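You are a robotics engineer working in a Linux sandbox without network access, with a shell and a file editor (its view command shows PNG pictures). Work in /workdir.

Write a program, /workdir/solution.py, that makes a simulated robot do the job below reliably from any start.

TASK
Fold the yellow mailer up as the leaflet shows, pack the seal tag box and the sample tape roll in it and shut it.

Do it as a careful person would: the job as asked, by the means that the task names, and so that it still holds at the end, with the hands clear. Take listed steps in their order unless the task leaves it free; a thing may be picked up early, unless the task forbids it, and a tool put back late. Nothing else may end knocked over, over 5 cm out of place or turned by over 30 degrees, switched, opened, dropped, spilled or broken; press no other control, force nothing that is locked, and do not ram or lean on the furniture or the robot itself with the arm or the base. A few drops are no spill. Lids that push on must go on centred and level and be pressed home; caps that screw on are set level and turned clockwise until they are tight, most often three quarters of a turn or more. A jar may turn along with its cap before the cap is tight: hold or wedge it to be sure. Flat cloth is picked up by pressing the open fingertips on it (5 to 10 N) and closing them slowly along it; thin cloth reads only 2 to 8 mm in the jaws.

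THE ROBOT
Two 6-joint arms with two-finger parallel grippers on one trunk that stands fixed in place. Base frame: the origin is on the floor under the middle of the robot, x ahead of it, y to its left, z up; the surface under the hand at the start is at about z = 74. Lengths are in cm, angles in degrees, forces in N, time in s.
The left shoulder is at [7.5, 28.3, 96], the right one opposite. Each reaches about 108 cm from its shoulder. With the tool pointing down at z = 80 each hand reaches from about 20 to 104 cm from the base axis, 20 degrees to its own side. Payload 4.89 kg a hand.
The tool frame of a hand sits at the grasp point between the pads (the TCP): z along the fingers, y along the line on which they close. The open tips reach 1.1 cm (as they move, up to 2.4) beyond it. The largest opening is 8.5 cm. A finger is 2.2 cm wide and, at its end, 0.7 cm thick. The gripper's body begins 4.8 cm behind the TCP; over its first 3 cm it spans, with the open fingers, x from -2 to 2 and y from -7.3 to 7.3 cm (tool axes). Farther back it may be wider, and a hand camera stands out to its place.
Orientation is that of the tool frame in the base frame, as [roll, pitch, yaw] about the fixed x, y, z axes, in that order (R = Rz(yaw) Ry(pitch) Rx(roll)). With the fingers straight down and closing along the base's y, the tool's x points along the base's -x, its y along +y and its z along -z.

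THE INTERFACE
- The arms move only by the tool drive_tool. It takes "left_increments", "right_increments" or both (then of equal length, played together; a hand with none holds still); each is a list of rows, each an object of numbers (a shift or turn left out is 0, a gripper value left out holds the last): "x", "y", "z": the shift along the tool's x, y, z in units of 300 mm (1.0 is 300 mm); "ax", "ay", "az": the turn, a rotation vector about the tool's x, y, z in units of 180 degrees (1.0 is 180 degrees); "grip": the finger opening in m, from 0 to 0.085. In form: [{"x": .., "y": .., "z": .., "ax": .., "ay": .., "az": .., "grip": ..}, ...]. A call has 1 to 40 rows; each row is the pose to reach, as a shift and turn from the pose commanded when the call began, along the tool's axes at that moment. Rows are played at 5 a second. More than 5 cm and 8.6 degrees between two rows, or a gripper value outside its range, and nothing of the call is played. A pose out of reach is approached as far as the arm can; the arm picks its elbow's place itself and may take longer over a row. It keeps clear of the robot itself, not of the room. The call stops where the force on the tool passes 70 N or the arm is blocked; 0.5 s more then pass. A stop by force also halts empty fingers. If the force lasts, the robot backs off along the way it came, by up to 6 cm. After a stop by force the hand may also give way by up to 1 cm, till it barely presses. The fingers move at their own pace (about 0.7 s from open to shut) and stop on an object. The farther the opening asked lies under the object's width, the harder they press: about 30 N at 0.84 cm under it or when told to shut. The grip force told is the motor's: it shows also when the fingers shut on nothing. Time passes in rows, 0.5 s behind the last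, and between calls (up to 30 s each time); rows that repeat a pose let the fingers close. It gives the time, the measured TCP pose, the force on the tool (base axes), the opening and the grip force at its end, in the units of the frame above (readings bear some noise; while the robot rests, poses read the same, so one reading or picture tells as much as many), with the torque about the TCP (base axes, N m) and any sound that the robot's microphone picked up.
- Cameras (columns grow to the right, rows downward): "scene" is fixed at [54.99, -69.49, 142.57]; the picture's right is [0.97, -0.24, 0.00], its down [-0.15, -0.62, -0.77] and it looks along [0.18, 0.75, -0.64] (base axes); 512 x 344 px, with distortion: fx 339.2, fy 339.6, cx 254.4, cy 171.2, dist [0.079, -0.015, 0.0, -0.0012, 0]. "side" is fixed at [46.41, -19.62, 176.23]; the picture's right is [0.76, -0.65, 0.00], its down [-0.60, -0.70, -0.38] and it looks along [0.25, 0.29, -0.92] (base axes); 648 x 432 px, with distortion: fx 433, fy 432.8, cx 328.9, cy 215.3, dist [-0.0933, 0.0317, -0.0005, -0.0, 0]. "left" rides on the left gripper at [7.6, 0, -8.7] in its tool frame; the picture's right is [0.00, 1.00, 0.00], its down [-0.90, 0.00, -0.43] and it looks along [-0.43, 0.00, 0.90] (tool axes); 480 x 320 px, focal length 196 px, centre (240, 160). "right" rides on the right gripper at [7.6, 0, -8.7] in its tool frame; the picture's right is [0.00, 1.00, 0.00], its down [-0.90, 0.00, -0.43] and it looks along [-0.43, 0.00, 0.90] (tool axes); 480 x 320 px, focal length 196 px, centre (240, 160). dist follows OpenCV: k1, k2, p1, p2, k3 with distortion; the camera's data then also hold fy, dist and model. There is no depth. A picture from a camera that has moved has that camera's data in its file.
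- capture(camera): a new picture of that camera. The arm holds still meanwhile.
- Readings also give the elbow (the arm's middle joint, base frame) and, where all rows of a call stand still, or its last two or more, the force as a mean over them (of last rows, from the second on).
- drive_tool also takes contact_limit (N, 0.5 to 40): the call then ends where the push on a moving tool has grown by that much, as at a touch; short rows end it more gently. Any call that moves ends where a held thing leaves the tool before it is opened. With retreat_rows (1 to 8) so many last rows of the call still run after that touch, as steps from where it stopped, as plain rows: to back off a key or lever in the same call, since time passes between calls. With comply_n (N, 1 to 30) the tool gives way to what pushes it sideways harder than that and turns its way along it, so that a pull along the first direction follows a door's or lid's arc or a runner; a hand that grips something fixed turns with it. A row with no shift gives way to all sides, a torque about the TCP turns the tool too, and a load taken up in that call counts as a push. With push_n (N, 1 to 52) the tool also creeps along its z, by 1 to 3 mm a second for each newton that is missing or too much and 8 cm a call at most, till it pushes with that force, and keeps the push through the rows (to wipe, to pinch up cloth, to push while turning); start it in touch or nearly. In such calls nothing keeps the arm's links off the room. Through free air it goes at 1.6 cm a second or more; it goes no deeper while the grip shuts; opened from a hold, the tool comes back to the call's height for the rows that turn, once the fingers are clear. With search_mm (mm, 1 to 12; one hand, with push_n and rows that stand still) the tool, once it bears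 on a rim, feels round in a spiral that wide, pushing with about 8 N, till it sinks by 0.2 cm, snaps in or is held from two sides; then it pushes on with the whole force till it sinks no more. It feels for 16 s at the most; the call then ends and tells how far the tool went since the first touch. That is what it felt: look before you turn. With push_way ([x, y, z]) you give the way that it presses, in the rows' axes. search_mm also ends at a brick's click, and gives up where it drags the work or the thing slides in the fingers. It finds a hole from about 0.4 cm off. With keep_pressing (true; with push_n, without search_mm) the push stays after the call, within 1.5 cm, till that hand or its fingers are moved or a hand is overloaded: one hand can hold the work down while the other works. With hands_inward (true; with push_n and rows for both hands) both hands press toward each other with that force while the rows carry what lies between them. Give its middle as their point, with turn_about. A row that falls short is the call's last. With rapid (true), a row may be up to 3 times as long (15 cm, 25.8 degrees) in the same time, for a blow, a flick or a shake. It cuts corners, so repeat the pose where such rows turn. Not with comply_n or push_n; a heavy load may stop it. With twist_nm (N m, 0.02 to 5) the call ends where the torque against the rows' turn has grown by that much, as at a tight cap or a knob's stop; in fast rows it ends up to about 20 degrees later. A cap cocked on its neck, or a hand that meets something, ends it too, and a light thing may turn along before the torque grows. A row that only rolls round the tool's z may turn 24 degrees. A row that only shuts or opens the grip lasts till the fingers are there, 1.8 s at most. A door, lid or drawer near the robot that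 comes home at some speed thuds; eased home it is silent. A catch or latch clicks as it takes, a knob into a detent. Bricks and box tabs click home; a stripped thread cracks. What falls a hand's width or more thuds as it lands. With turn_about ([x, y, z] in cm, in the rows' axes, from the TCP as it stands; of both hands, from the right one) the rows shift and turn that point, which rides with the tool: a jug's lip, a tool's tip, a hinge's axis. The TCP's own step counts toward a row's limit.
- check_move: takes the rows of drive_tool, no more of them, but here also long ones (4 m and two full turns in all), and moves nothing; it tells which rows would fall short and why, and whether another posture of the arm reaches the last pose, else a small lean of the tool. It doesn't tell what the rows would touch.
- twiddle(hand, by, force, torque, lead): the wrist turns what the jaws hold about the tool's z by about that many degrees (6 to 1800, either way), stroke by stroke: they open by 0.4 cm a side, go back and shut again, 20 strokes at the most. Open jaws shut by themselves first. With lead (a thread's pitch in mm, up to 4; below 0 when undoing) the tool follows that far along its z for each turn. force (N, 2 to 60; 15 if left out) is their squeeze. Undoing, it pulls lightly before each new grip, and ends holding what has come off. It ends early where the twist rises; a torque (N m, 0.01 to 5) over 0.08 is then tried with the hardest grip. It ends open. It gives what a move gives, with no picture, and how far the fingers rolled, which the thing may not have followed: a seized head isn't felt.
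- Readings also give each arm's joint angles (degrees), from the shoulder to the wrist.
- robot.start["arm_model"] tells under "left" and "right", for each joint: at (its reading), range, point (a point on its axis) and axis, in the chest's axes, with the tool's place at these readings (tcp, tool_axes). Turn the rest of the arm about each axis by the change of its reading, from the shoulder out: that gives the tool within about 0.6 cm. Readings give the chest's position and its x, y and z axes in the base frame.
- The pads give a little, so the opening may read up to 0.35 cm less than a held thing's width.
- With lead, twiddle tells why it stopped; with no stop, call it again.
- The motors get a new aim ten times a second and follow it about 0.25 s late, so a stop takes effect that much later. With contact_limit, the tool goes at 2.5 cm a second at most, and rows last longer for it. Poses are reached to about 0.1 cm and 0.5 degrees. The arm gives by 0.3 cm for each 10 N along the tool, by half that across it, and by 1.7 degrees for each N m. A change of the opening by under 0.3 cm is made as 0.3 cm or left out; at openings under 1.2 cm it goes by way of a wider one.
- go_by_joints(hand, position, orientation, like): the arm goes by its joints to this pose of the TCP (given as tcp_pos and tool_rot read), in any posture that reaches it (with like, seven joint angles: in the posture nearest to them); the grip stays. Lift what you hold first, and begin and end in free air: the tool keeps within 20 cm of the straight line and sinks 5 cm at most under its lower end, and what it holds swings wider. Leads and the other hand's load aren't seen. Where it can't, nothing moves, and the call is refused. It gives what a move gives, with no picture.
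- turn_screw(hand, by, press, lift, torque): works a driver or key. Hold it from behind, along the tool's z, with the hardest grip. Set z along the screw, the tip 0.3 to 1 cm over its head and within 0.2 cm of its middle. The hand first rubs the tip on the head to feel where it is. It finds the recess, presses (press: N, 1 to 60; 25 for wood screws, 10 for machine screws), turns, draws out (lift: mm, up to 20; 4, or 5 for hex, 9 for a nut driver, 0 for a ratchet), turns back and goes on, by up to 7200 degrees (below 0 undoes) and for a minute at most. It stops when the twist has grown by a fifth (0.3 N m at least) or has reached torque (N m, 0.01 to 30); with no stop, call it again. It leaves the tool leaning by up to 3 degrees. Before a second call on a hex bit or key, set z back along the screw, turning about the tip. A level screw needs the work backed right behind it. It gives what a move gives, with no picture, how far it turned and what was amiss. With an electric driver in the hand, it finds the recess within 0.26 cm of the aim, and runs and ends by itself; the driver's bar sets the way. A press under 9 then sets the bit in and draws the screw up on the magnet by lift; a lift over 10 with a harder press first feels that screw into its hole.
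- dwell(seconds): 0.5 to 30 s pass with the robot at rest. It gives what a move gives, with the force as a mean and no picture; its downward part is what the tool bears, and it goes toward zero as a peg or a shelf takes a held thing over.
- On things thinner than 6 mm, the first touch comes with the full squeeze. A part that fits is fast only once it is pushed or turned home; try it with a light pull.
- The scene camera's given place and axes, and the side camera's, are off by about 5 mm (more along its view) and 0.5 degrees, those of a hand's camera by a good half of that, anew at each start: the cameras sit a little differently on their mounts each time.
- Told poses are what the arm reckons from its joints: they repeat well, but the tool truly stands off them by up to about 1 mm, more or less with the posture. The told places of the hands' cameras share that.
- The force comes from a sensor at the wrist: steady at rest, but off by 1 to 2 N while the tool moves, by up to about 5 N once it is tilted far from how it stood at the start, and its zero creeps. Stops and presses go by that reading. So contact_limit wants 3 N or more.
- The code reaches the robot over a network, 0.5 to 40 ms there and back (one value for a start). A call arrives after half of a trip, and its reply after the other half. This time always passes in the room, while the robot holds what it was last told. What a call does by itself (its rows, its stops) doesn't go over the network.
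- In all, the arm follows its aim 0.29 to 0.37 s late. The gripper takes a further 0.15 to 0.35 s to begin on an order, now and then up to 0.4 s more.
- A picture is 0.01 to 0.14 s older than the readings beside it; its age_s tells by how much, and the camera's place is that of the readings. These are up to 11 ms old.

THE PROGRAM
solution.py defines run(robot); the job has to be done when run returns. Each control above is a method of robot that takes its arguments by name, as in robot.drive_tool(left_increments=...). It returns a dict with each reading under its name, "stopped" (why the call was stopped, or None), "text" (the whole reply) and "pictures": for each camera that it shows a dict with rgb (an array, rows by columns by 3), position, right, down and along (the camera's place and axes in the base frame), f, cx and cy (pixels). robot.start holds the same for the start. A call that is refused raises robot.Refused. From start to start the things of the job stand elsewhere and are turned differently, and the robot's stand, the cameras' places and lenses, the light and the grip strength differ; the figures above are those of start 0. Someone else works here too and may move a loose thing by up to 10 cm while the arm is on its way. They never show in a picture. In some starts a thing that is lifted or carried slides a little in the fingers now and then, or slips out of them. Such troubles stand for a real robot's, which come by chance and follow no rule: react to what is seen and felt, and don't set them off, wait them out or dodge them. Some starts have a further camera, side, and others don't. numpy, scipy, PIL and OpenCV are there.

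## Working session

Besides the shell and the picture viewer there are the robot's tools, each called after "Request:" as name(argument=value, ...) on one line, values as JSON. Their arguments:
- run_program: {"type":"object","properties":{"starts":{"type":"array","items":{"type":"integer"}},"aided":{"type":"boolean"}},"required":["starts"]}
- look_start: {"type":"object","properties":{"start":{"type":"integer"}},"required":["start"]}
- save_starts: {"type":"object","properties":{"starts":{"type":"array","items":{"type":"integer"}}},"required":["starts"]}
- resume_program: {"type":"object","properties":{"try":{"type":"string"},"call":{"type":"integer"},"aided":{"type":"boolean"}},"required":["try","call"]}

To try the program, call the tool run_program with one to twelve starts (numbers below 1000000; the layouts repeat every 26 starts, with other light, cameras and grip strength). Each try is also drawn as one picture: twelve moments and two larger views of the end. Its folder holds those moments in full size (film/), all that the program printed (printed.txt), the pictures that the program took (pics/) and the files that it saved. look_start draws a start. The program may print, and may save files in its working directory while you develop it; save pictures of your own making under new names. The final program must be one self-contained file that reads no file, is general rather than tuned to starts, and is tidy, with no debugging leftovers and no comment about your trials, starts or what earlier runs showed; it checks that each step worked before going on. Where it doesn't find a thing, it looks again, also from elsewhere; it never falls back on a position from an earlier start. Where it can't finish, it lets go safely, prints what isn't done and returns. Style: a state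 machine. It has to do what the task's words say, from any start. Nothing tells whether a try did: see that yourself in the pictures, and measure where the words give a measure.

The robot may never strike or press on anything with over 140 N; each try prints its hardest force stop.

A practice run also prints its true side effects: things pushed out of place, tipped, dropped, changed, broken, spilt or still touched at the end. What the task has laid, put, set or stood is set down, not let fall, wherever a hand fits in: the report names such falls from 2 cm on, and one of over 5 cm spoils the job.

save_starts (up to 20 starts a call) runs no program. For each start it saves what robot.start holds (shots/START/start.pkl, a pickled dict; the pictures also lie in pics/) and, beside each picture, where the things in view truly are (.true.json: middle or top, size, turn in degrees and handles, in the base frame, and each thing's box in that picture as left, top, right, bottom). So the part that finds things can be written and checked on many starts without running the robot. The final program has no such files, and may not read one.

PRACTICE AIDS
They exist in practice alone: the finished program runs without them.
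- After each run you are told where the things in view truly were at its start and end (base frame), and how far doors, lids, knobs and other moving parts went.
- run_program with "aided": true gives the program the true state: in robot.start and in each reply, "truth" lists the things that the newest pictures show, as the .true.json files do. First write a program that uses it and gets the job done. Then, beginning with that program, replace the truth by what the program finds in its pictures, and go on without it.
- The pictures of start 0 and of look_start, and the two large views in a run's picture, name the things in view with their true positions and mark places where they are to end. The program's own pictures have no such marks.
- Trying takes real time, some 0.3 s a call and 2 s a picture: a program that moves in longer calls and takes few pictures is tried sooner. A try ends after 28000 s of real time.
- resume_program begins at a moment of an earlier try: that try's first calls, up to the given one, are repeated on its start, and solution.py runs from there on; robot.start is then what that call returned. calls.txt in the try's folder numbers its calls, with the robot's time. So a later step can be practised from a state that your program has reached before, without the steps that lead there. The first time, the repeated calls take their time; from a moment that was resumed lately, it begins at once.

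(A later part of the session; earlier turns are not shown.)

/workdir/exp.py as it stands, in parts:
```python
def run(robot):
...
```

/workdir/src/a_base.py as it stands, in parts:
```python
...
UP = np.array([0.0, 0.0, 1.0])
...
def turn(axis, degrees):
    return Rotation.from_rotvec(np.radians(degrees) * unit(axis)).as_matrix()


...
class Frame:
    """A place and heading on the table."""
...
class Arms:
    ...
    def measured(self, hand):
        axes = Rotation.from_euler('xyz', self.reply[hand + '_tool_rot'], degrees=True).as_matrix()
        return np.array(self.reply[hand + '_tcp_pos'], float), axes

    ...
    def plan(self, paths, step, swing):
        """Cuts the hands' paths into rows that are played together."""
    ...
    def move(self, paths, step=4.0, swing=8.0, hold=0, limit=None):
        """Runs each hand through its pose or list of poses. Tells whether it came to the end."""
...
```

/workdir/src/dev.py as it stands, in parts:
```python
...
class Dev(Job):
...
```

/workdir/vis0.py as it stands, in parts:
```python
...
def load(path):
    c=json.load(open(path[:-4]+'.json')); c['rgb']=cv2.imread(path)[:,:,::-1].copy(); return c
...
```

```bash
cd /workdir && cat build.sh && cat src/a_base.py && cat src/d_job.py && cat src/dev.py && cat exp.py
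```

```text
#!/bin/bash
cd /workdir; for f in src/[a-z]_*.py src/dev.py exp.py; do cat $f; echo; echo; done > solution.py; python3 -m py_compile solution.py; date
import cv2
import numpy as np
from scipy.optimize import least_squares
from scipy.spatial.transform import Rotation

HANDS = ('left', 'right')
HAND = {-1: 'left', 1: 'right'}
TABLE_Z = 74.0
CARD = 0.3
UP = np.array([0.0, 0.0, 1.0])
SHOULDER = {'left': np.array([6.0, 42.0]), 'right': np.array([6.0, -42.0])}


class Trouble(Exception):
    """A step did not work and cannot be put right."""


def vec(*values):
    return np.array(values, float)


def unit(v):
    v = np.asarray(v, float)
    return v / np.linalg.norm(v)


def sin(degrees):
    return np.sin(np.radians(degrees))


def cos(degrees):
    return np.cos(np.radians(degrees))


def wrap(degrees):
    return (degrees + 180) % 360 - 180


def turn(axis, degrees):
    return Rotation.from_rotvec(np.radians(degrees) * unit(axis)).as_matrix()


def steps(first, last, size):
    return np.linspace(first, last, int(np.ceil(abs(last - first) / size)) + 1)


def attitude(spin=0.0, side=0.0, back=0.0):
    """Tool axes in the mailer's frame: fingers down and camera to the front, spun about the
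    vertical, then leant so that the wrist lies toward +u (side) and toward +v (back)."""
    down = np.array([[0.0, -1.0, 0.0], [-1.0, 0.0, 0.0], [0.0, 0.0, -1.0]])
    return turn((1, 0, 0), -back) @ turn((0, 1, 0), side) @ turn(UP, spin) @ down


def tip_reach(opening):
    """How far the fingertips stand beyond the TCP at this opening."""
    return np.sqrt(32.5 - (opening / 2 - 0.47) ** 2) - 3.27


def tip_extent(axes, direction, opening=0.0):
    """How far the corners of the fingertips stand out from their middle in this direction."""
    along = np.abs(axes.T @ direction)
    return 1.05 * along[0] + (opening / 2 + 0.62) * along[1]


class Frame:
    """A place and heading on the table."""

    def __init__(self, x, y, yaw):
        self.x, self.y, self.yaw = float(x), float(y), float(yaw)
        self.origin = vec(x, y, TABLE_Z)
        self.axes = turn(UP, yaw)

    def world(self, point):
        return self.origin + np.asarray(point, float) @ self.axes.T

    def local(self, point):
        return (np.asarray(point, float) - self.origin) @ self.axes

    def tip(self, point, axes, opening=0.0):
        """The hand's pose that puts the middle between its fingertips at this point."""
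        axes = self.axes @ axes
        return self.world(point) - axes[:, 2] * tip_reach(opening), axes, opening

    def against(self, point, normal, axes, opening=0.0):
        """The hand's pose whose fingertips just touch the plane through this point."""
        normal = unit(normal)
        return self.tip(np.asarray(point, float) + normal * tip_extent(axes, normal, opening), axes, opening)


class Arms:
    """Drives both hands through absolute poses: (position, axes, opening)."""

    def __init__(self, robot):
        self.robot = robot
        self.reply = robot.start
        self.aim = {hand: self.measured(hand) + (self.opening(hand),) for hand in HANDS}

    def measured(self, hand):
        axes = Rotation.from_euler('xyz', self.reply[hand + '_tool_rot'], degrees=True).as_matrix()
        return np.array(self.reply[hand + '_tcp_pos'], float), axes

    def opening(self, hand):
        return float(np.clip(self.reply[hand + '_opening'], 0, 8.5))

    def force(self, hand):
        return np.array(self.reply[hand + '_ft_force'], float)

    def shifted(self, hand, shift=(0, 0, 0), opening=None):
        position, axes, width = self.aim[hand]
        return position + shift, axes, width if opening is None else opening

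    def rows(self, hand, poses):
        start, start_axes, _ = self.aim[hand]
        rows = []
        for position, axes, opening in poses:
            shift = start_axes.T @ (position - start) / 30
            spin = Rotation.from_matrix(start_axes.T @ axes).as_rotvec() / np.pi
            values = [*shift, *spin, np.clip(opening, 0, 8.5) / 100]
            rows.append(dict(zip(('x', 'y', 'z', 'ax', 'ay', 'az', 'grip'), map(float, values))))
        return rows

    def plan(self, paths, step, swing):
        """Cuts the hands' paths into rows that are played together."""
        rows = {hand: [] for hand in paths}
        at = {hand: self.aim[hand] for hand in paths}
        for k in range(max(map(len, paths.values()))):
            goal = {hand: path[min(k, len(path) - 1)] for hand, path in paths.items()}
            spin = {hand: Rotation.from_matrix(at[hand][1].T @ goal[hand][1]).as_rotvec() for hand in paths}
            count = int(np.ceil(max(max(np.linalg.norm(goal[hand][0] - at[hand][0]) / step,
                                        np.degrees(np.linalg.norm(spin[hand])) / swing, 0.5) for hand in paths)))
            for hand in paths:
                (start, axes, width), (end, _, end_width) = at[hand], goal[hand]
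                rows[hand] += [(start + (end - start) * t, axes @ Rotation.from_rotvec(spin[hand] * t).as_matrix(),
                                width + (end_width - width) * t) for t in np.arange(1, count + 1) / count]
            at = goal
        return rows

    def move(self, paths, step=4.0, swing=8.0, hold=0, limit=None):
        """Runs each hand through its pose or list of poses. Tells whether it came to the end."""
        paths = {hand: path if isinstance(path, list) else [path] for hand, path in paths.items()}
        plan = {hand: rows + rows[-1:] * hold for hand, rows in self.plan(paths, step, swing).items()}
        options = {'contact_limit': limit} if limit else {}
        for first in range(0, len(next(iter(plan.values()))), 40):
            part = {hand: rows[first:first + 40] for hand, rows in plan.items()}
            self.reply = self.robot.drive_tool(
                **{hand + '_increments': self.rows(hand, rows) for hand, rows in part.items()}, **options)
            for hand, rows in part.items():
                self.aim[hand] = self.measured(hand) + (rows[-1][2],) if self.reply['stopped'] else rows[-1]
            if self.reply['stopped']:
                return False
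        return True

    def wait(self, seconds):
        self.reply = self.robot.dwell(seconds=seconds)

    def picture(self, camera):
        return self.robot.capture(camera=camera)['pictures'][camera]
FRONT, BACK, LID, TUCK = -5.16, 5.16, 11.26, 21.23
EAR, OUTER = 8.98, 9.32
HINGE_Z = CARD / 2


def on_wall(side, u, radius, angle):
    """A point on the outer face of the front (side -1) or back wall, and that face's normal."""
    along, normal = vec(0, side * cos(angle), sin(angle)), vec(0, side * sin(angle), -cos(angle))
    return vec(u, side * BACK, HINGE_Z) + radius * along + normal * CARD / 2, normal


class Job:
    def __init__(self, robot):
        self.robot = robot
        self.arms = Arms(robot)
        self.box = None

    def go(self, hand, path, **options):
        return self.arms.move({hand: path}, **options)

    def rest_pose(self, side):
        return self.box.tip((side * 24, -6, 24), attitude())

    def rest(self):
        self.arms.move({HAND[side]: self.rest_pose(side) for side in (-1, 1)})

    def press(self, hand, u, v, axes, opening=0.0, depth=1.1, level=CARD, clear=9.0):
        """Comes down on the mailer and pins it to the table."""
        box = self.box
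        self.go(hand, [box.against((u, v, level + rise), UP, axes, opening) for rise in (clear, 1.0)], step=3)
        position, tool, _ = box.against((u, v, level), UP, axes, opening)
        inward = np.append(unit(SHOULDER[hand] - position[:2]), 0)
        self.go(hand, [(position, tool, opening), (position + depth * (0.3 * inward - UP), tool, opening)],
                step=0.4, hold=2)

    def let_go(self, hand, rise=9.0):
        position, tool = self.arms.measured(hand)
        opening = self.arms.aim[hand][2]
        self.go(hand, [(position + 0.3 * UP, tool, opening)], step=0.4)
        self.go(hand, self.arms.shifted(hand, rise * UP), step=3)

    def reach_under_front(self, axes):
        box = self.box
        self.go('right', [box.tip((14, -17, 14), axes), box.tip((2.5, -15, 3), axes), box.tip((2.5, -14, -2.4), axes),
                          box.tip((2.5, -10.2, -2.4), axes)], step=3)

    def crease_back_wall(self):
        box = self.box
        self.press('left', -3, 9.0, attitude(side=-15))
        self.dbg('press')
        axes = attitude(spin=90, back=-50)
        self.reach_under_front(axes)

        def lift(angle):
            along, normal = vec(0, -cos(angle), sin(angle)), vec(0, -sin(angle), -cos(angle))
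            return box.against(vec(2.5, BACK, 0) + 15 * along, normal, axes)
        self.go('right', [lift(a) for a in steps(0, 50, 5)], step=1)
        self.arms.wait(3)
        self.dbg('lifted')
        self.go('right', [lift(a) for a in steps(50, 10, 5)], step=1.5)
        self.go('right', [box.tip((2.5, -17, 3), axes), box.tip((20, -17, 16), axes)])
        self.let_go('left', 14)
        self.dbg('free')

    def fold_back_wall(self):
        box = self.box
        axes = attitude(spin=-90, back=-50)
        self.go('left', box.tip((-4, -8, 16), axes))
        self.go('left', [box.against((0, -3.3, 7), UP, axes), box.against((0, -4, 1.3), UP, axes)], step=1)
        self.press('left', 0, -4, axes, clear=1.0)
        self.dbg('press')
        axes = attitude(spin=-90, side=52)
        self.go('right', [box.tip((24, 0, 18), axes), box.tip((20, 16, 3), axes), box.tip((15, 16, 1.3), axes)])
        self.go('right', box.tip((10, 16, 1.3), axes), step=1.5)

        def push(angle):
            return box.against(*on_wall(1, np.interp(angle, (40, 110), (10, 7.5)), 11, angle), axes)
        self.go('right', [push(a) for a in steps(15, 138, 6)], step=1)
        self.arms.wait(20)
        self.dbg('over')
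        self.go('right', [push(a) for a in steps(138, 66, 8)], step=1.5)
        self.go('right', [box.tip((20, 10, 12), axes), box.tip((24, 0, 18), axes)])
        self.let_go('left')
        self.dbg('free')

    def fold_front_wall(self):
        box = self.box
        axes = attitude(side=-18, back=-8)
        self.go('left', box.tip((-6, -2, 12), axes))
        self.press('left', -3, 2.8, axes, clear=3)
        self.dbg('press')
        axes = attitude(spin=90, back=-50)
        self.reach_under_front(axes)

        def push(angle):
            return box.against(*on_wall(-1, 2.5, 4.7, angle), axes)
        self.go('right', [push(a) for a in steps(-10, 140, 8)], step=0.7)
        self.arms.wait(20)
        self.dbg('over')
        self.go('right', [push(a) for a in steps(140, 60, 10)], step=1)
        self.go('right', [box.tip((2.5, -14, 7), axes), box.tip((18, -14, 18), axes)])
        self.let_go('left', 3)
        self.go('left', box.tip((-6, -2, 14), attitude(side=-18, back=-8)))
        self.dbg('free')
np.set_printoptions(suppress=True, precision=2, linewidth=200)
PIV={'front wall':(0,-5.16),'back wall':(0,5.16),'left outer wall':(-9.32,0),'right outer wall':(9.32,0)}
def SH(n): return ''.join(w[0] for w in n.split()) if ' ' in n else n
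class Dev(Job):
    truth={}
    def note(s, cams):
        for c in cams:
            t=s.robot.capture(camera=c).get('truth')
            if t:
                for x in (t['things'] if isinstance(t, dict) else t): s.truth[x['name']] = x
    def angles(s): return {SH(n.replace('yellow mailer ', '')): round(t['now']) for n, t in s.truth.items() if 'now' in t and abs(t['now'])>1}
    def true_pose(s):
        m=s.truth['yellow mailer']; c=np.array(m['centre'][:2]); A=[];B=[]
        for n,uv in PIV.items():
            t=s.truth.get('yellow mailer '+n)
            if t: A.append(uv);B.append(t['pivot'][:2])
        yaw=m['yaw']
        if len(A)>=2:
            A=np.array(A+[(0,0)]);B=np.array(B+[list(c)]);A0=A-A.mean(0);B0=B-B.mean(0)
            yaw=np.degrees(np.arctan2((A0[:,0]*B0[:,1]-A0[:,1]*B0[:,0]).sum(),(A0*B0).sum()))
            c=B.mean(0)-turn(UP,yaw)[:2,:2]@A.mean(0)
        return Frame(c[0],c[1],yaw)
    def look(s):
        s.truth={}; s.note(('side','scene','left','right')); s.box=s.true_pose(); m=s.truth['yellow mailer']
        print('LOOK %.2f %.2f %.1f'%(s.box.x,s.box.y,s.box.yaw),m['tilt'] or '',fmt(s.angles()))
    def dbg(s, tag, cams=('side','scene')):
        s.truth={}; s.note(cams); a=s.arms; m=s.truth.get('yellow mailer'); out=''
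        if m: f=s.true_pose(); out='d%s %.1f t%s'%(s.box.local(f.origin)[:2],wrap(f.yaw-s.box.yaw),m['tilt'])
        snd=[l for l in a.reply['text'].split('\n') if 'sound' in l or 'heard' in l or 'short' in l]
        print(' ',tag,out,fmt(s.angles()),'L',np.round(s.box.axes.T@a.force('left'),1),'R',np.round(s.box.axes.T@a.force('right'),1),(a.reply['stopped'] or '')[:70],*snd)
def fmt(d): return ' '.join('%s=%s'%kv for kv in sorted(d.items()))
_move=Arms.move
def _m(s,paths,*a,**k):
    ok=_move(s,paths,*a,**k)
    if not ok: print('   STOP',s.reply['stopped'][:150])
    for h in paths:
        e=np.linalg.norm(s.measured(h)[0]-s.aim[h][0])
        if e>1.6: print('   OFF',h,round(e,1),s.reply['text'][:200].split('t: ')[0])
    for l in s.reply['text'].split('\n'):
        if 'sound' in l or 'heard' in l: print('   ',l)
    return ok
Arms.move=_m
def run(robot):
    j=Dev(robot); j.look(); a=j.arms
    j.rest()
    j.press('left',0,0,attitude(),8.5,depth=.45)
    j.box=Frame(65.3,2.7,-90)
    p=j.box.tip((0,0,-.15),attitude(),8.5)
    j.go('left',p,step=.5); j.let_go('left'); j.rest(); j.look()
    j.crease_back_wall()
    j.fold_back_wall(); j.rest(); j.look()
    j.fold_front_wall(); j.rest(); j.look()
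```

```bash
cd /workdir && ls runs && cat runs/014_start17/printed.txt && cat vis0.py mont.py
```

```text
003_start17
004_start17
005_start17
006_start17
007_start17
008_start17
009_start17
010_start17
011_start17
012_start17
013_start17
014_start17
LOOK 73.28 2.68 -92.5  
LOOK 65.69 2.71 -90.7  
  press d[-0.01 -0.01] 0.1 t0  L [ 2.9  2.5 16. ] R [ 0.  -0.7  0.3] 
  lifted d[-0.01  1.79] 0.2 t50 bw=49 fw=5 L [ 2.8  2.8 17. ] R [-3.  -4.6 -0.3] 
  free d[-0.04  0.31] 0.1 t22 bw=22 fw=1 low=1 L [ 0.3  0.4 -0.5] R [-2.6 -4.3  0.7] 
  press d[-0.07 -0.13] -0.3 t0 bw=22 fw=1 L [ 1.6  6.2 23.2] R [-2.6 -3.7  1. ] 
   OFF right 29.9 
   OFF right 27.5 
   OFF right 27.2 
  over d[-0.09 -0.23] -0.3 t0 bw=22 fw=1 L [ 0.8  3.9 23.6] R [-6.9 -3.9  0.3] 
   OFF right 25.8 
   OFF right 12.7 
  free d[-0.09 -0.25] -0.3 t0 bw=22 L [-0.6 -0.   1.5] R [-7.8 -4.   0.9] 
   OFF left 25.9 
   OFF right 3.5 
LOOK 65.44 2.80 -91.0  bw=22
   STOP stopped in row 6 (left hand): the force on the tool passed its limit at 85 N (the readings are from after the stop); the commanded pose is now the mea
  press d[-0.11  0.74] -0.2 t0 bw=21 lfe=1 L [ 1.   4.2 20.2] R [-7.7 -3.9  0.7] 
   OFF right 37.6 
   OFF right 32.7 
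  over d[-0.11  0.7 ] 0.0 t0 bw=21 lfe=1 L [ 0.6  0.  21. ] R [-7.1 -4.4  0.5] 
   OFF right 34.5 
   OFF right 16.5 
  free d[-0.26  1.06] -0.1 t21 bw=21 lfe=1 L [-0.2 -0.2 -0.2] R [-7.8 -4.1  0.4] 
   OFF right 21.4 
LOOK 66.50 3.04 -91.1 21 bw=21 lfe=1
import numpy as np, cv2, json, pickle
def load(path):
    c=json.load(open(path[:-4]+'.json')); c['rgb']=cv2.imread(path)[:,:,::-1].copy(); return c
def project(c,P):
    d=np.asarray(P,float)-np.array(c['position']); z=d@np.array(c['along']); x=d@np.array(c['right'])/z; y=d@np.array(c['down'])/z
    if 'dist' in c:
        k1,k2,p1,p2,k3=c['dist']; r=x*x+y*y; k=1+r*(k1+r*(k2+r*k3))
        x,y=x*k+2*p1*x*y+p2*(r+2*x*x), y*k+p1*(r+2*y*y)+2*p2*x*y
    return np.stack([c['cx']+c['f']*x,c['cy']+c.get('fy',c['f'])*y],-1)
def rectify(c,pose,ur,vr,s,z=74.3,o=0.5):
    a=np.radians(pose[2]); U,V=np.meshgrid(np.arange(ur[0],ur[1],1/s),np.arange(vr[1],vr[0],-1/s))
    P=np.stack([pose[0]+U*np.cos(a)-V*np.sin(a),pose[1]+U*np.sin(a)+V*np.cos(a),U*0+z],-1)
    q=(project(c,P)-o).astype(np.float32)
    return cv2.remap(c['rgb'],q[...,0],q[...,1],cv2.INTER_CUBIC)
import sys,cv2,numpy as np,glob,os
# usage: mont.py out cols scale files...
out,cols,sc=sys.argv[1],int(sys.argv[2]),float(sys.argv[3]); fs=sys.argv[4:]
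ims=[]
for f in fs:
    im=cv2.imread(f); im=cv2.resize(im,(int(480*sc),int(320*sc)),interpolation=cv2.INTER_CUBIC if sc>1 else cv2.INTER_AREA)
    cv2.putText(im,os.path.basename(f)[:-4],(4,14),0,.5,(0,255,0),1); ims.append(im)
while len(ims)%cols: ims.append(ims[0]*0)
cv2.imwrite(out,np.vstack([np.hstack(ims[i:i+cols]) for i in range(0,len(ims),cols)]))
```

View /workdir/start0/pics/000_side.png

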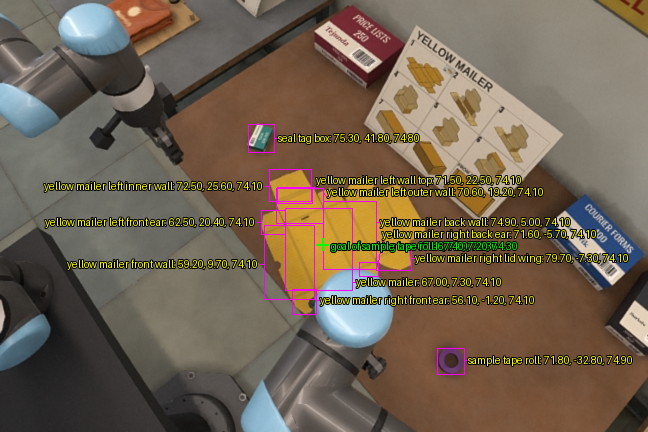

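```bash
cd /workdir && python3 -c "
import pickle,json
s=pickle.load(open('shots/17/start.pkl','rb'))
print(s.keys())
print(json.dumps(s['arm_model'],indent=None))
print(s['text'])
"; ls runs/014_start17 runs/014_start17/pics | head -70; cat runs/014_start17/calls.txt | cut -c1-150
```

```text
dict_keys(['stopped', 'text', 't', 'left_tcp_pos', 'left_tool_rot', 'left_ft_force', 'left_torque', 'left_opening', 'left_grip_force', 'left_joint angles', 'left_elbow', 'right_tcp_pos', 'right_tool_rot', 'right_ft_force', 'right_torque', 'right_opening', 'right_grip_force', 'right_joint angles', 'right_elbow', 'chest position', 'chest axes', 'pictures', 'arm_model'])
{"left": {"at": [-6.21, 5.09, 0.0, 98.79, 103.87, 90.03, -6.2], "range": [[-170.0, 170.0], [-95.0, 112.0], [0.0, 0.0], [2.0, 164.0], [-66.0, 273.0], [-170.0, 170.0], [-175.0, 175.0]], "point": [[6.0, 42.0, 0.0], [7.49, 28.28, 0.0], [7.49, 28.28, 0.0], [9.82, 41.71, 42.33], [47.65, 45.83, 32.93], [49.03, 33.21, 32.93], [58.97, 34.29, 22.93]], "axis": [[0.0, 0.0, -1.0], [-0.1083, 0.9941, 0.0], [0.0, 0.0, 0.0], [-0.1083, 0.9941, 0.0], [0.1083, -0.9941, 0.0], [0.9941, 0.1083, 0.0], [0.0001, -0.0004, 1.0]], "slides": [false, false, false, false, false, false, false], "tcp": [58.97, 34.3, 8.73], "tool_axes": [[-1.0, -0.0002, 0.0001], [-0.0002, 1.0, 0.0004], [-0.0001, 0.0004, -1.0]]}, "right": {"at": [9.83, 3.85, 0.0, 108.08, 111.91, 89.98, 9.8], "range": [[-170.0, 170.0], [-95.0, 112.0], [0.0, 0.0], [2.0, 164.0], [-66.0, 273.0], [-170.0, 170.0], [-175.0, 175.0]], "point": [[6.0, -42.0, 0.0], [3.64, -28.4, 0.0], [3.64, -28.4, 0.0], [8.69, -40.82, 42.4], [44.52, -34.61, 27.76], [42.35, -22.1, 27.76], [52.2, -20.39, 17.76]], "axis": [[0.0, 0.0, 1.0], [-0.1708, 0.9853, 0.0], [0.0, 0.0, 0.0], [-0.1708, 0.9853, 0.0], [0.1708, -0.9853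, 0.0], [-0.9853, -0.1708, 0.0005], [-0.0005, 0.0003, -1.0]], "slides": [false, false, false, false, false, false, false], "tcp": [52.19, -20.38, 3.55], "tool_axes": [[-1.0, -0.0005, 0.0005], [-0.0005, 1.0, 0.0003], [-0.0005, 0.0003, -1.0]]}}
t: 0.0
left_tcp_pos: [58.98, 34.28, 104.72]
left_tool_rot: [180.0, 0.0, -180.0]
left_ft_force: [0.0, 0.0, 0.0]
left_torque: [0.0, 0.0, 0.0]
left_opening: 8.5
left_grip_force: 0.0
left_joint angles: [-6.2, 5.1, 0.0, 98.8, 103.9, 90.0, -6.2]
left_elbow: [9.8, 41.71, 138.3]
right_tcp_pos: [52.19, -20.39, 99.55]
right_tool_rot: [-180.0, 0.0, -180.0]
right_ft_force: [0.0, 0.0, 0.0]
right_torque: [0.0, 0.0, 0.0]
right_opening: 8.5
right_grip_force: 0.0
right_joint angles: [9.8, 3.9, 0.0, 108.1, 111.9, 90.0, 9.8]
right_elbow: [8.69, -40.79, 138.41]
chest position: [0.0, -0.0, 96.01]
chest axes: [[1.0, -0.0002, 0.0], [0.0002, 1.0, 0.0], [0.0, 0.0, 1.0]]
runs/014_start17:
calls.txt
film
film.png
pics
printed.txt
solution.py

runs/014_start17/pics:
000_left.json
000_left.png
000_right.json
000_right.png
000_scene.json
000_scene.png
000_side.json
000_side.png
001_side.json
001_side.png
002_scene.json
002_scene.png
003_left.json
003_left.png
004_right.json
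004_right.png
014_side.json
014_side.png
015_scene.json
015_scene.png
016_left.json
016_left.png
017_right.json
017_right.png
021_side.json
021_side.png
022_scene.json
022_scene.png
028_side.json
028_side.png
029_scene.json
029_scene.png
035_side.json
035_side.png
036_scene.json
036_scene.png
042_side.json
042_side.png
043_scene.json
043_scene.png
051_side.json
051_side.png
052_scene.json
052_scene.png
058_side.json
058_side.png
059_scene.json
059_scene.png
061_side.json
061_side.png
062_scene.json
062_scene.png
063_left.json
063_left.png
064_right.json
064_right.png
069_side.json
069_side.png
070_scene.json
070_scene.png
076_side.json
1 0.1 s capture
2 0.1 s capture
3 0.1 s capture
4 0.1 s capture
5 1.7 s drive_tool
6 4.9 s drive_tool
7 7.0 s drive_tool
8 10.8 s drive_tool
9 11.9 s drive_tool
10 13.2 s drive_tool
11 15.4 s drive_tool
12 15.4 s capture
13 15.4 s capture
14 15.4 s capture
15 15.5 s capture
16 18.7 s drive_tool
17 21.0 s drive_tool
18 21.0 s capture
19 21.0 s capture
20 26.3 s drive_tool
21 31.3 s drive_tool
22 34.8 s dwell
23 34.8 s capture
24 34.8 s capture
25 37.3 s drive_tool
26 39.6 s drive_tool
27 41.0 s drive_tool
28 42.7 s drive_tool
29 42.7 s capture
30 42.7 s capture
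31 46.2 s drive_tool
32 50.2 s drive_tool
33 51.3 s drive_tool
34 53.5 s drive_tool
35 53.5 s capture
36 53.6 s capture
37 56.6 s drive_tool
38 58.1 s drive_tool
39 66.8 s drive_tool
40 68.0 s drive_tool
41 88.5 s dwell
42 88.5 s capture
43 88.5 s capture
44 92.2 s drive_tool
45 93.3 s drive_tool
46 94.7 s drive_tool
47 96.0 s drive_tool
48 96.0 s capture
49 96.0 s capture
50 97.0 s drive_tool
51 97.0 s capture
52 97.0 s capture
53 97.0 s capture
54 97.1 s capture
55 98.8 s drive_tool
56 102.0 s drive_tool
57 105.2 s drive_tool
58 105.2 s capture
59 105.2 s capture
60 107.4 s drive_tool
61 114.1 s drive_tool
62 134.6 s dwell
63 134.6 s capture
64 134.6 s capture
65 138.0 s drive_tool
66 139.8 s drive_tool
67 141.7 s drive_tool
68 142.6 s drive_tool
69 143.8 s drive_tool
70 143.8 s capture
71 143.8 s capture
72 147.1 s drive_tool
73 147.1 s capture
74 147.1 s capture
75 147.2 s capture
76 147.2 s capture
```

```bash
cd /workdir && cat > kin.py <<'EOF'
"""dev only: kinematic stand-in for the robot"""
import numpy as np, pickle
from scipy.spatial.transform import Rotation as Ro
IDX=[0,1,3,4,5,6]
class Arm:
    def __init__(s,m,chest):
        s.at=np.array(m['at']); s.rng=np.array(m['range']); s.pt=np.array(m['point'])+chest; s.ax=np.array(m['axis'])
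        s.tcp=np.array(m['tcp'])+chest; s.R0=Ro.from_matrix(np.array(m['tool_axes']).T).as_matrix(); s.q=s.at.copy()
    def fk(s,q):
        R=np.eye(3); t=np.zeros(3); pts=[]; axs=[]
        for i in IDX:
            p=R@s.pt[i]+t; a=R@s.ax[i]; a/=np.linalg.norm(a); pts.append(p); axs.append(a)
            Q=Ro.from_rotvec(a*np.radians(q[i]-s.at[i])).as_matrix(); R=Q@R; t=Q@(t-p)+p
        return R@s.tcp+t,R@s.R0,np.array(pts),np.array(axs)
    def ik(s,p,R,clip=False):
        q=s.q.copy()
        for it in range(40):
            P,Q,pts,axs=s.fk(q); e=np.r_[p-P,20*Ro.from_matrix(R@Q.T).as_rotvec()]
            if np.linalg.norm(e)<.01: break
            J=np.vstack([np.cross(axs,P-pts).T,20*axs.T]); d=np.linalg.solve(J.T@J+.5*np.eye(6),J.T@e)
            d*=min(1,.3/np.abs(d).max()); q[IDX]+=np.degrees(d)
        s.q=q; s.pts=pts; s.sv=np.linalg.svd(J)[1][-1] if it else getattr(s,'sv',9)
        return np.linalg.norm(e)
def hull(opening):
    """points on the gripper in tool axes, with radii"""
    reach=np.sqrt(32.5-(opening/2-.47)**2)-3.27; P=[]
    for sg in (-1,1):
        for x in (-.6,.6):
            for z in (.4,1.4,2.4,3.4): P.append((x,sg*(opening/2+.3),reach-z,.45))
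        for x in (-1,1):
            P+= [(x,sg*(opening/2+2.2),reach-5.2,1),(x,sg*(opening/2+1.2),reach-4.6,.8),(x,sg*(5.2+opening*.13),-6.3,1),(x,sg*(3.8+opening*.33),reach-7,1)]
    P+=[(0,0,z,4) for z in (-9,-12,-15,-18,-21,-24)]
    P+=[(-4,y,-10,2) for y in (-1.5,1.5)]+[(7.9,y,-9.8,1.9) for y in (-2.5,0,2.5)]+[(5,0,-10.5,1.8)]
    return np.array(P)
class Fake:
    class Refused(Exception): pass
    def __init__(s,start=17,edge=58.3):
        s.start=pickle.load(open('/workdir/shots/%d/start.pkl'%start,'rb')); s.edge=edge
        s.arm={h:Arm(s.start['arm_model'][h],np.array(s.start['chest position'])) for h in ('left','right')}
        s.pose={h:(np.array(s.start[h+'_tcp_pos']),Ro.from_euler('xyz',s.start[h+'_tool_rot'],degrees=True).as_matrix(),8.5) for h in s.arm}
        for h in s.arm: s.arm[h].ik(*s.pose[h][:2])
        s.t=0; s.log=[]; s.reset()
    def reset(s): s.worst={}
    def note(s,k,v):
        if v<s.worst.get(k,1e9): s.worst[k]=v
    def body(s,h):
        p,R,o=s.pose[h]; H=hull(o); P=p+H[:,:3]@R.T; a=s.arm[h].pts
        L=[(*a[5],5),(*a[4],5),(*a[3],5.5),(*(a[4]+(a[4]-a[5])*.2),4.5)]+[(*(a[3]+(a[2]-a[3])*t),5.5) for t in (.15,.3,.5,.75,1)]
        return np.vstack([np.c_[P,H[:,3]],L])
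    def reply(s):
        r={'stopped':None,'text':'','t':s.t}
        for h,(p,R,o) in s.pose.items():
            r[h+'_tcp_pos']=list(p); r[h+'_tool_rot']=list(Ro.from_matrix(R).as_euler('xyz',degrees=True)); r[h+'_opening']=o
            r[h+'_ft_force']=[0,0,0]; r[h+'_torque']=[0,0,0]; r[h+'_grip_force']=0; r[h+'_joint angles']=list(s.arm[h].q)
        return r
    def dwell(s,seconds): s.t+=seconds; return s.reply()
    def drive_tool(s,left_increments=None,right_increments=None,**k):
        rows={h:r for h,r in (('left',left_increments),('right',right_increments)) if r}; base=dict(s.pose)
        n=len(next(iter(rows.values()))); s.t+=.5+.2*n
        for i in range(n):
            for h,rr in rows.items():
                r=rr[i]; p,R,o=base[h]
                new=(p+R@np.array([r['x'],r['y'],r['z']])*30,R@Ro.from_rotvec(np.pi*np.array([r['ax'],r['ay'],r['az']])).as_matrix(),r['grip']*100)
                s.pose[h]=new; a=s.arm[h]; e=a.ik(*new[:2]); H=h[0].upper()
                s.note(H+'reach',-e); s.note(H+'sv',a.sv)
                for j in IDX: s.note(H+'j%d'%j,min(a.q[j]-a.rng[j,0],a.rng[j,1]-a.q[j]))
            B={h:s.body(h) for h in s.arm}
            A,C=B['left'],B['right']; s.note('hands',(np.linalg.norm(A[:,None,:3]-C[None,:,:3],axis=2)-A[:,None,3]-C[None,:,3]).min())
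            for h in rows:
                b=B[h]; b=b[b[:,3]>.5]; d=np.hypot(np.maximum(s.edge-b[:,0],0),np.maximum(b[:,2]-74,0))-b[:,3]; s.note(h[0].upper()+'table',d.min())
                b=B[h]; s.note(H+'trunk',b[:,0].min()-20); s.note(h[0].upper()+'far',100-(b[:,0]+b[:,3])[b[:,2]-b[:,3]<105].max())
        return s.reply()
    def report(s):
        lim={'reach':-.1,'sv':3,'j':20,'hands':3,'table':1.5,'far':2,'trunk':0}; out=[]
        for k,v in s.worst.items():
            kk=k if k=='hands' else ('j' if k[1]=='j' else k[1:])
            if v<lim[kk]: out.append('%s=%.1f'%(k,v))
        s.reset(); return ' '.join(out)
EOF
cat > dry.py <<'EOF'
import sys,numpy as np,kin,solution as S
start=int(sys.argv[1]) if len(sys.argv)>1 else 17
edge=float(sys.argv[2]) if len(sys.argv)>2 else 58.3
y=float(sys.argv[3]) if len(sys.argv)>3 else 2.7
r=kin.Fake(start,edge)
def look(s): s.box=S.Frame(edge+7,y,-90)
def dbg(s,tag,*a,**k): print('  --',tag,r.report(),'| L',np.round(r.arm['left'].q[kin.IDX]),'R',np.round(r.arm['right'].q[kin.IDX]))
S.Dev.look=look; S.Dev.dbg=dbg
S.run(r); print(r.report(),'t',r.t)
EOF
./build.sh; python3 dry.py
```

```text
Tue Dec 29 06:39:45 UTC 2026
  -- press Rtrunk=-9.4 Ltrunk=-5.3 | L [ 13.  50.  79. 133.  75.  13.] R [  8.  12.  98. 109.  90.   8.]
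  -- lifted Rtrunk=-8.9 | L [ 13.  50.  79. 133.  75.  13.] R [ 37.  38. 113. 194. 117. -64.]
  -- free Rj3=17.4 Rtrunk=-4.1 | L [ 13.  40.  75. 118.  75.  13.] R [ 24.  15. 147. 209. 109. -74.]
  -- press  | L [ 34.  53. 113. 211. 115. -67.] R [ 24.  15. 147. 209. 109. -74.]
  -- over Rj3=14.2 Rj6=-116.1 Rtrunk=-1.9 | L [ 34.  53. 113. 211. 115. -67.] R [   3.   36.  108.  148.   38. -265.]
  -- free Rj6=-116.1 | L [ 34.  40. 116. 200. 115. -67.] R [ -13.   24.  104.  111.   40. -291.]
  -- press Rj6=-177.3 Rtrunk=-7.1 Ltrunk=-5.8 | L [ 14.  43.  98. 153.  74.  14.] R [   8.   12.   98.  109.   90. -352.]
  -- over Rj6=-251.8 hands=0.9 Rtrunk=-8.9 | L [ 14.  43.  98. 153.  74.  14.] R [  35.   49.  108.  202.  116. -426.]
  -- free Rj6=-258.0 hands=0.9 Rtrunk=-4.9 | L [ 12.  24. 104. 139.  74.  12.] R [  25.   14.  141.  202.  109. -433.]
Rj6=-250.2 Rtrunk=-10.0 t 139.29999999999998
```

```bash
cd /workdir && python3 - <<'EOF'
import re
s=open('src/a_base.py').read()
old=s[s.index("    def plan(self"):s.index("    def move(self")]
new='''    def plan(self, paths, step, swing):
        """Cuts the hands' paths into rows that are played together."""
        rows = {hand: [] for hand in paths}
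        at = {hand: to_numbers(self.aim[hand]) for hand in paths}
        for k in range(max(map(len, paths.values()))):
            goal = {hand: to_numbers(path[min(k, len(path) - 1)]) for hand, path in paths.items()}
            gaps = [goal[hand] - at[hand] for hand in paths]
            count = int(np.ceil(max(max(np.linalg.norm(gap[:3]) / step,
                                        (np.linalg.norm(gap[3:6]) + abs(gap[6])) / swing, 0.5) for gap in gaps)))
            for hand, gap in zip(paths, gaps):
                rows[hand] += [to_pose(at[hand] + gap * t) for t in np.arange(1, count + 1) / count]
            at = goal
        return rows

'''
s=s.replace(old,new)
s=s.replace('''class Frame:''','''def to_numbers(pose):
    """A pose as place, lean, spin and opening: between two of these the wrist never winds up."""
    position, axes, opening = pose
    hinge = np.cross(-UP, axes[:, 2])
    lean = hinge * np.arctan2(np.linalg.norm(hinge), -axes[2, 2]) / max(np.linalg.norm(hinge), 1e-9)
    upright = Rotation.from_rotvec(-lean).as_matrix() @ axes
    return np.r_[position, np.degrees(lean), np.degrees(np.arctan2(-upright[1, 0], -upright[0, 0])), opening]


def to_pose(numbers):
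    lean = Rotation.from_rotvec(np.radians(numbers[3:6])).as_matrix()
    return numbers[:3], lean @ turn(UP, numbers[6]) @ np.diag([-1.0, 1.0, -1.0]), numbers[7]


class Frame:''')
old=s[s.index("            for hand, rows in part.items():\n                self.aim"):s.index("    def wait")]
new='''            astray = [hand for hand, rows in part.items() if np.linalg.norm(self.measured(hand)[0] - rows[-1][0]) > 3]
            for hand, rows in part.items():
                halted = self.reply['stopped'] or hand in astray
                self.aim[hand] = self.measured(hand) + (rows[-1][2],) if halted else rows[-1]
            if self.reply['stopped'] or astray:
                return False
        return True

'''
s=s.replace(old,new)
open('src/a_base.py','w').write(s)
s=open('src/dev.py').read()
s=s.replace("if not ok: print('   STOP',s.reply['stopped'][:150])","if not ok: print('   STOP',(s.reply['stopped'] or 'ASTRAY '+s.reply['text'][-300:])[:250])")
open('src/dev.py','w').write(s)
s=open('kin.py').read()
s=s.replace("s.note(H+'trunk',b[:,0].min()-20); ","")
open('kin.py','w').write(s)
EOF
./build.sh; python3 dry.py
```

```text
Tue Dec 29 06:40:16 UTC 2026
  -- press  | L [ 13.  50.  79. 133.  75.  13.] R [  8.  12.  98. 109.  90.   8.]
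  -- lifted  | L [ 13.  50.  79. 133.  75.  13.] R [ 37.  38. 113. 194. 117. -64.]
  -- free Rj3=17.4 | L [ 13.  40.  75. 118.  75.  13.] R [ 24.  15. 147. 209. 109. -74.]
  -- press  | L [ 34.  53. 113. 211. 115. -67.] R [ 24.  15. 147. 209. 109. -74.]
  -- over Rj3=17.6 | L [ 34.  53. 113. 211. 115. -67.] R [  3.  36. 108. 148.  38.  95.]
  -- free  | L [ 34.  40. 116. 200. 115. -67.] R [-13.  24. 104. 111.  40.  69.]
  -- press  | L [ 14.  43.  98. 153.  74.  14.] R [  8.  12.  98. 109.  90.   8.]
  -- over hands=0.9 | L [ 14.  43.  98. 153.  74.  14.] R [ 35.  49. 108. 202. 116. -66.]
  -- free hands=0.9 | L [ 12.  24. 104. 139.  74.  12.] R [ 25.  14. 141. 202. 109. -73.]
 t 146.5
```

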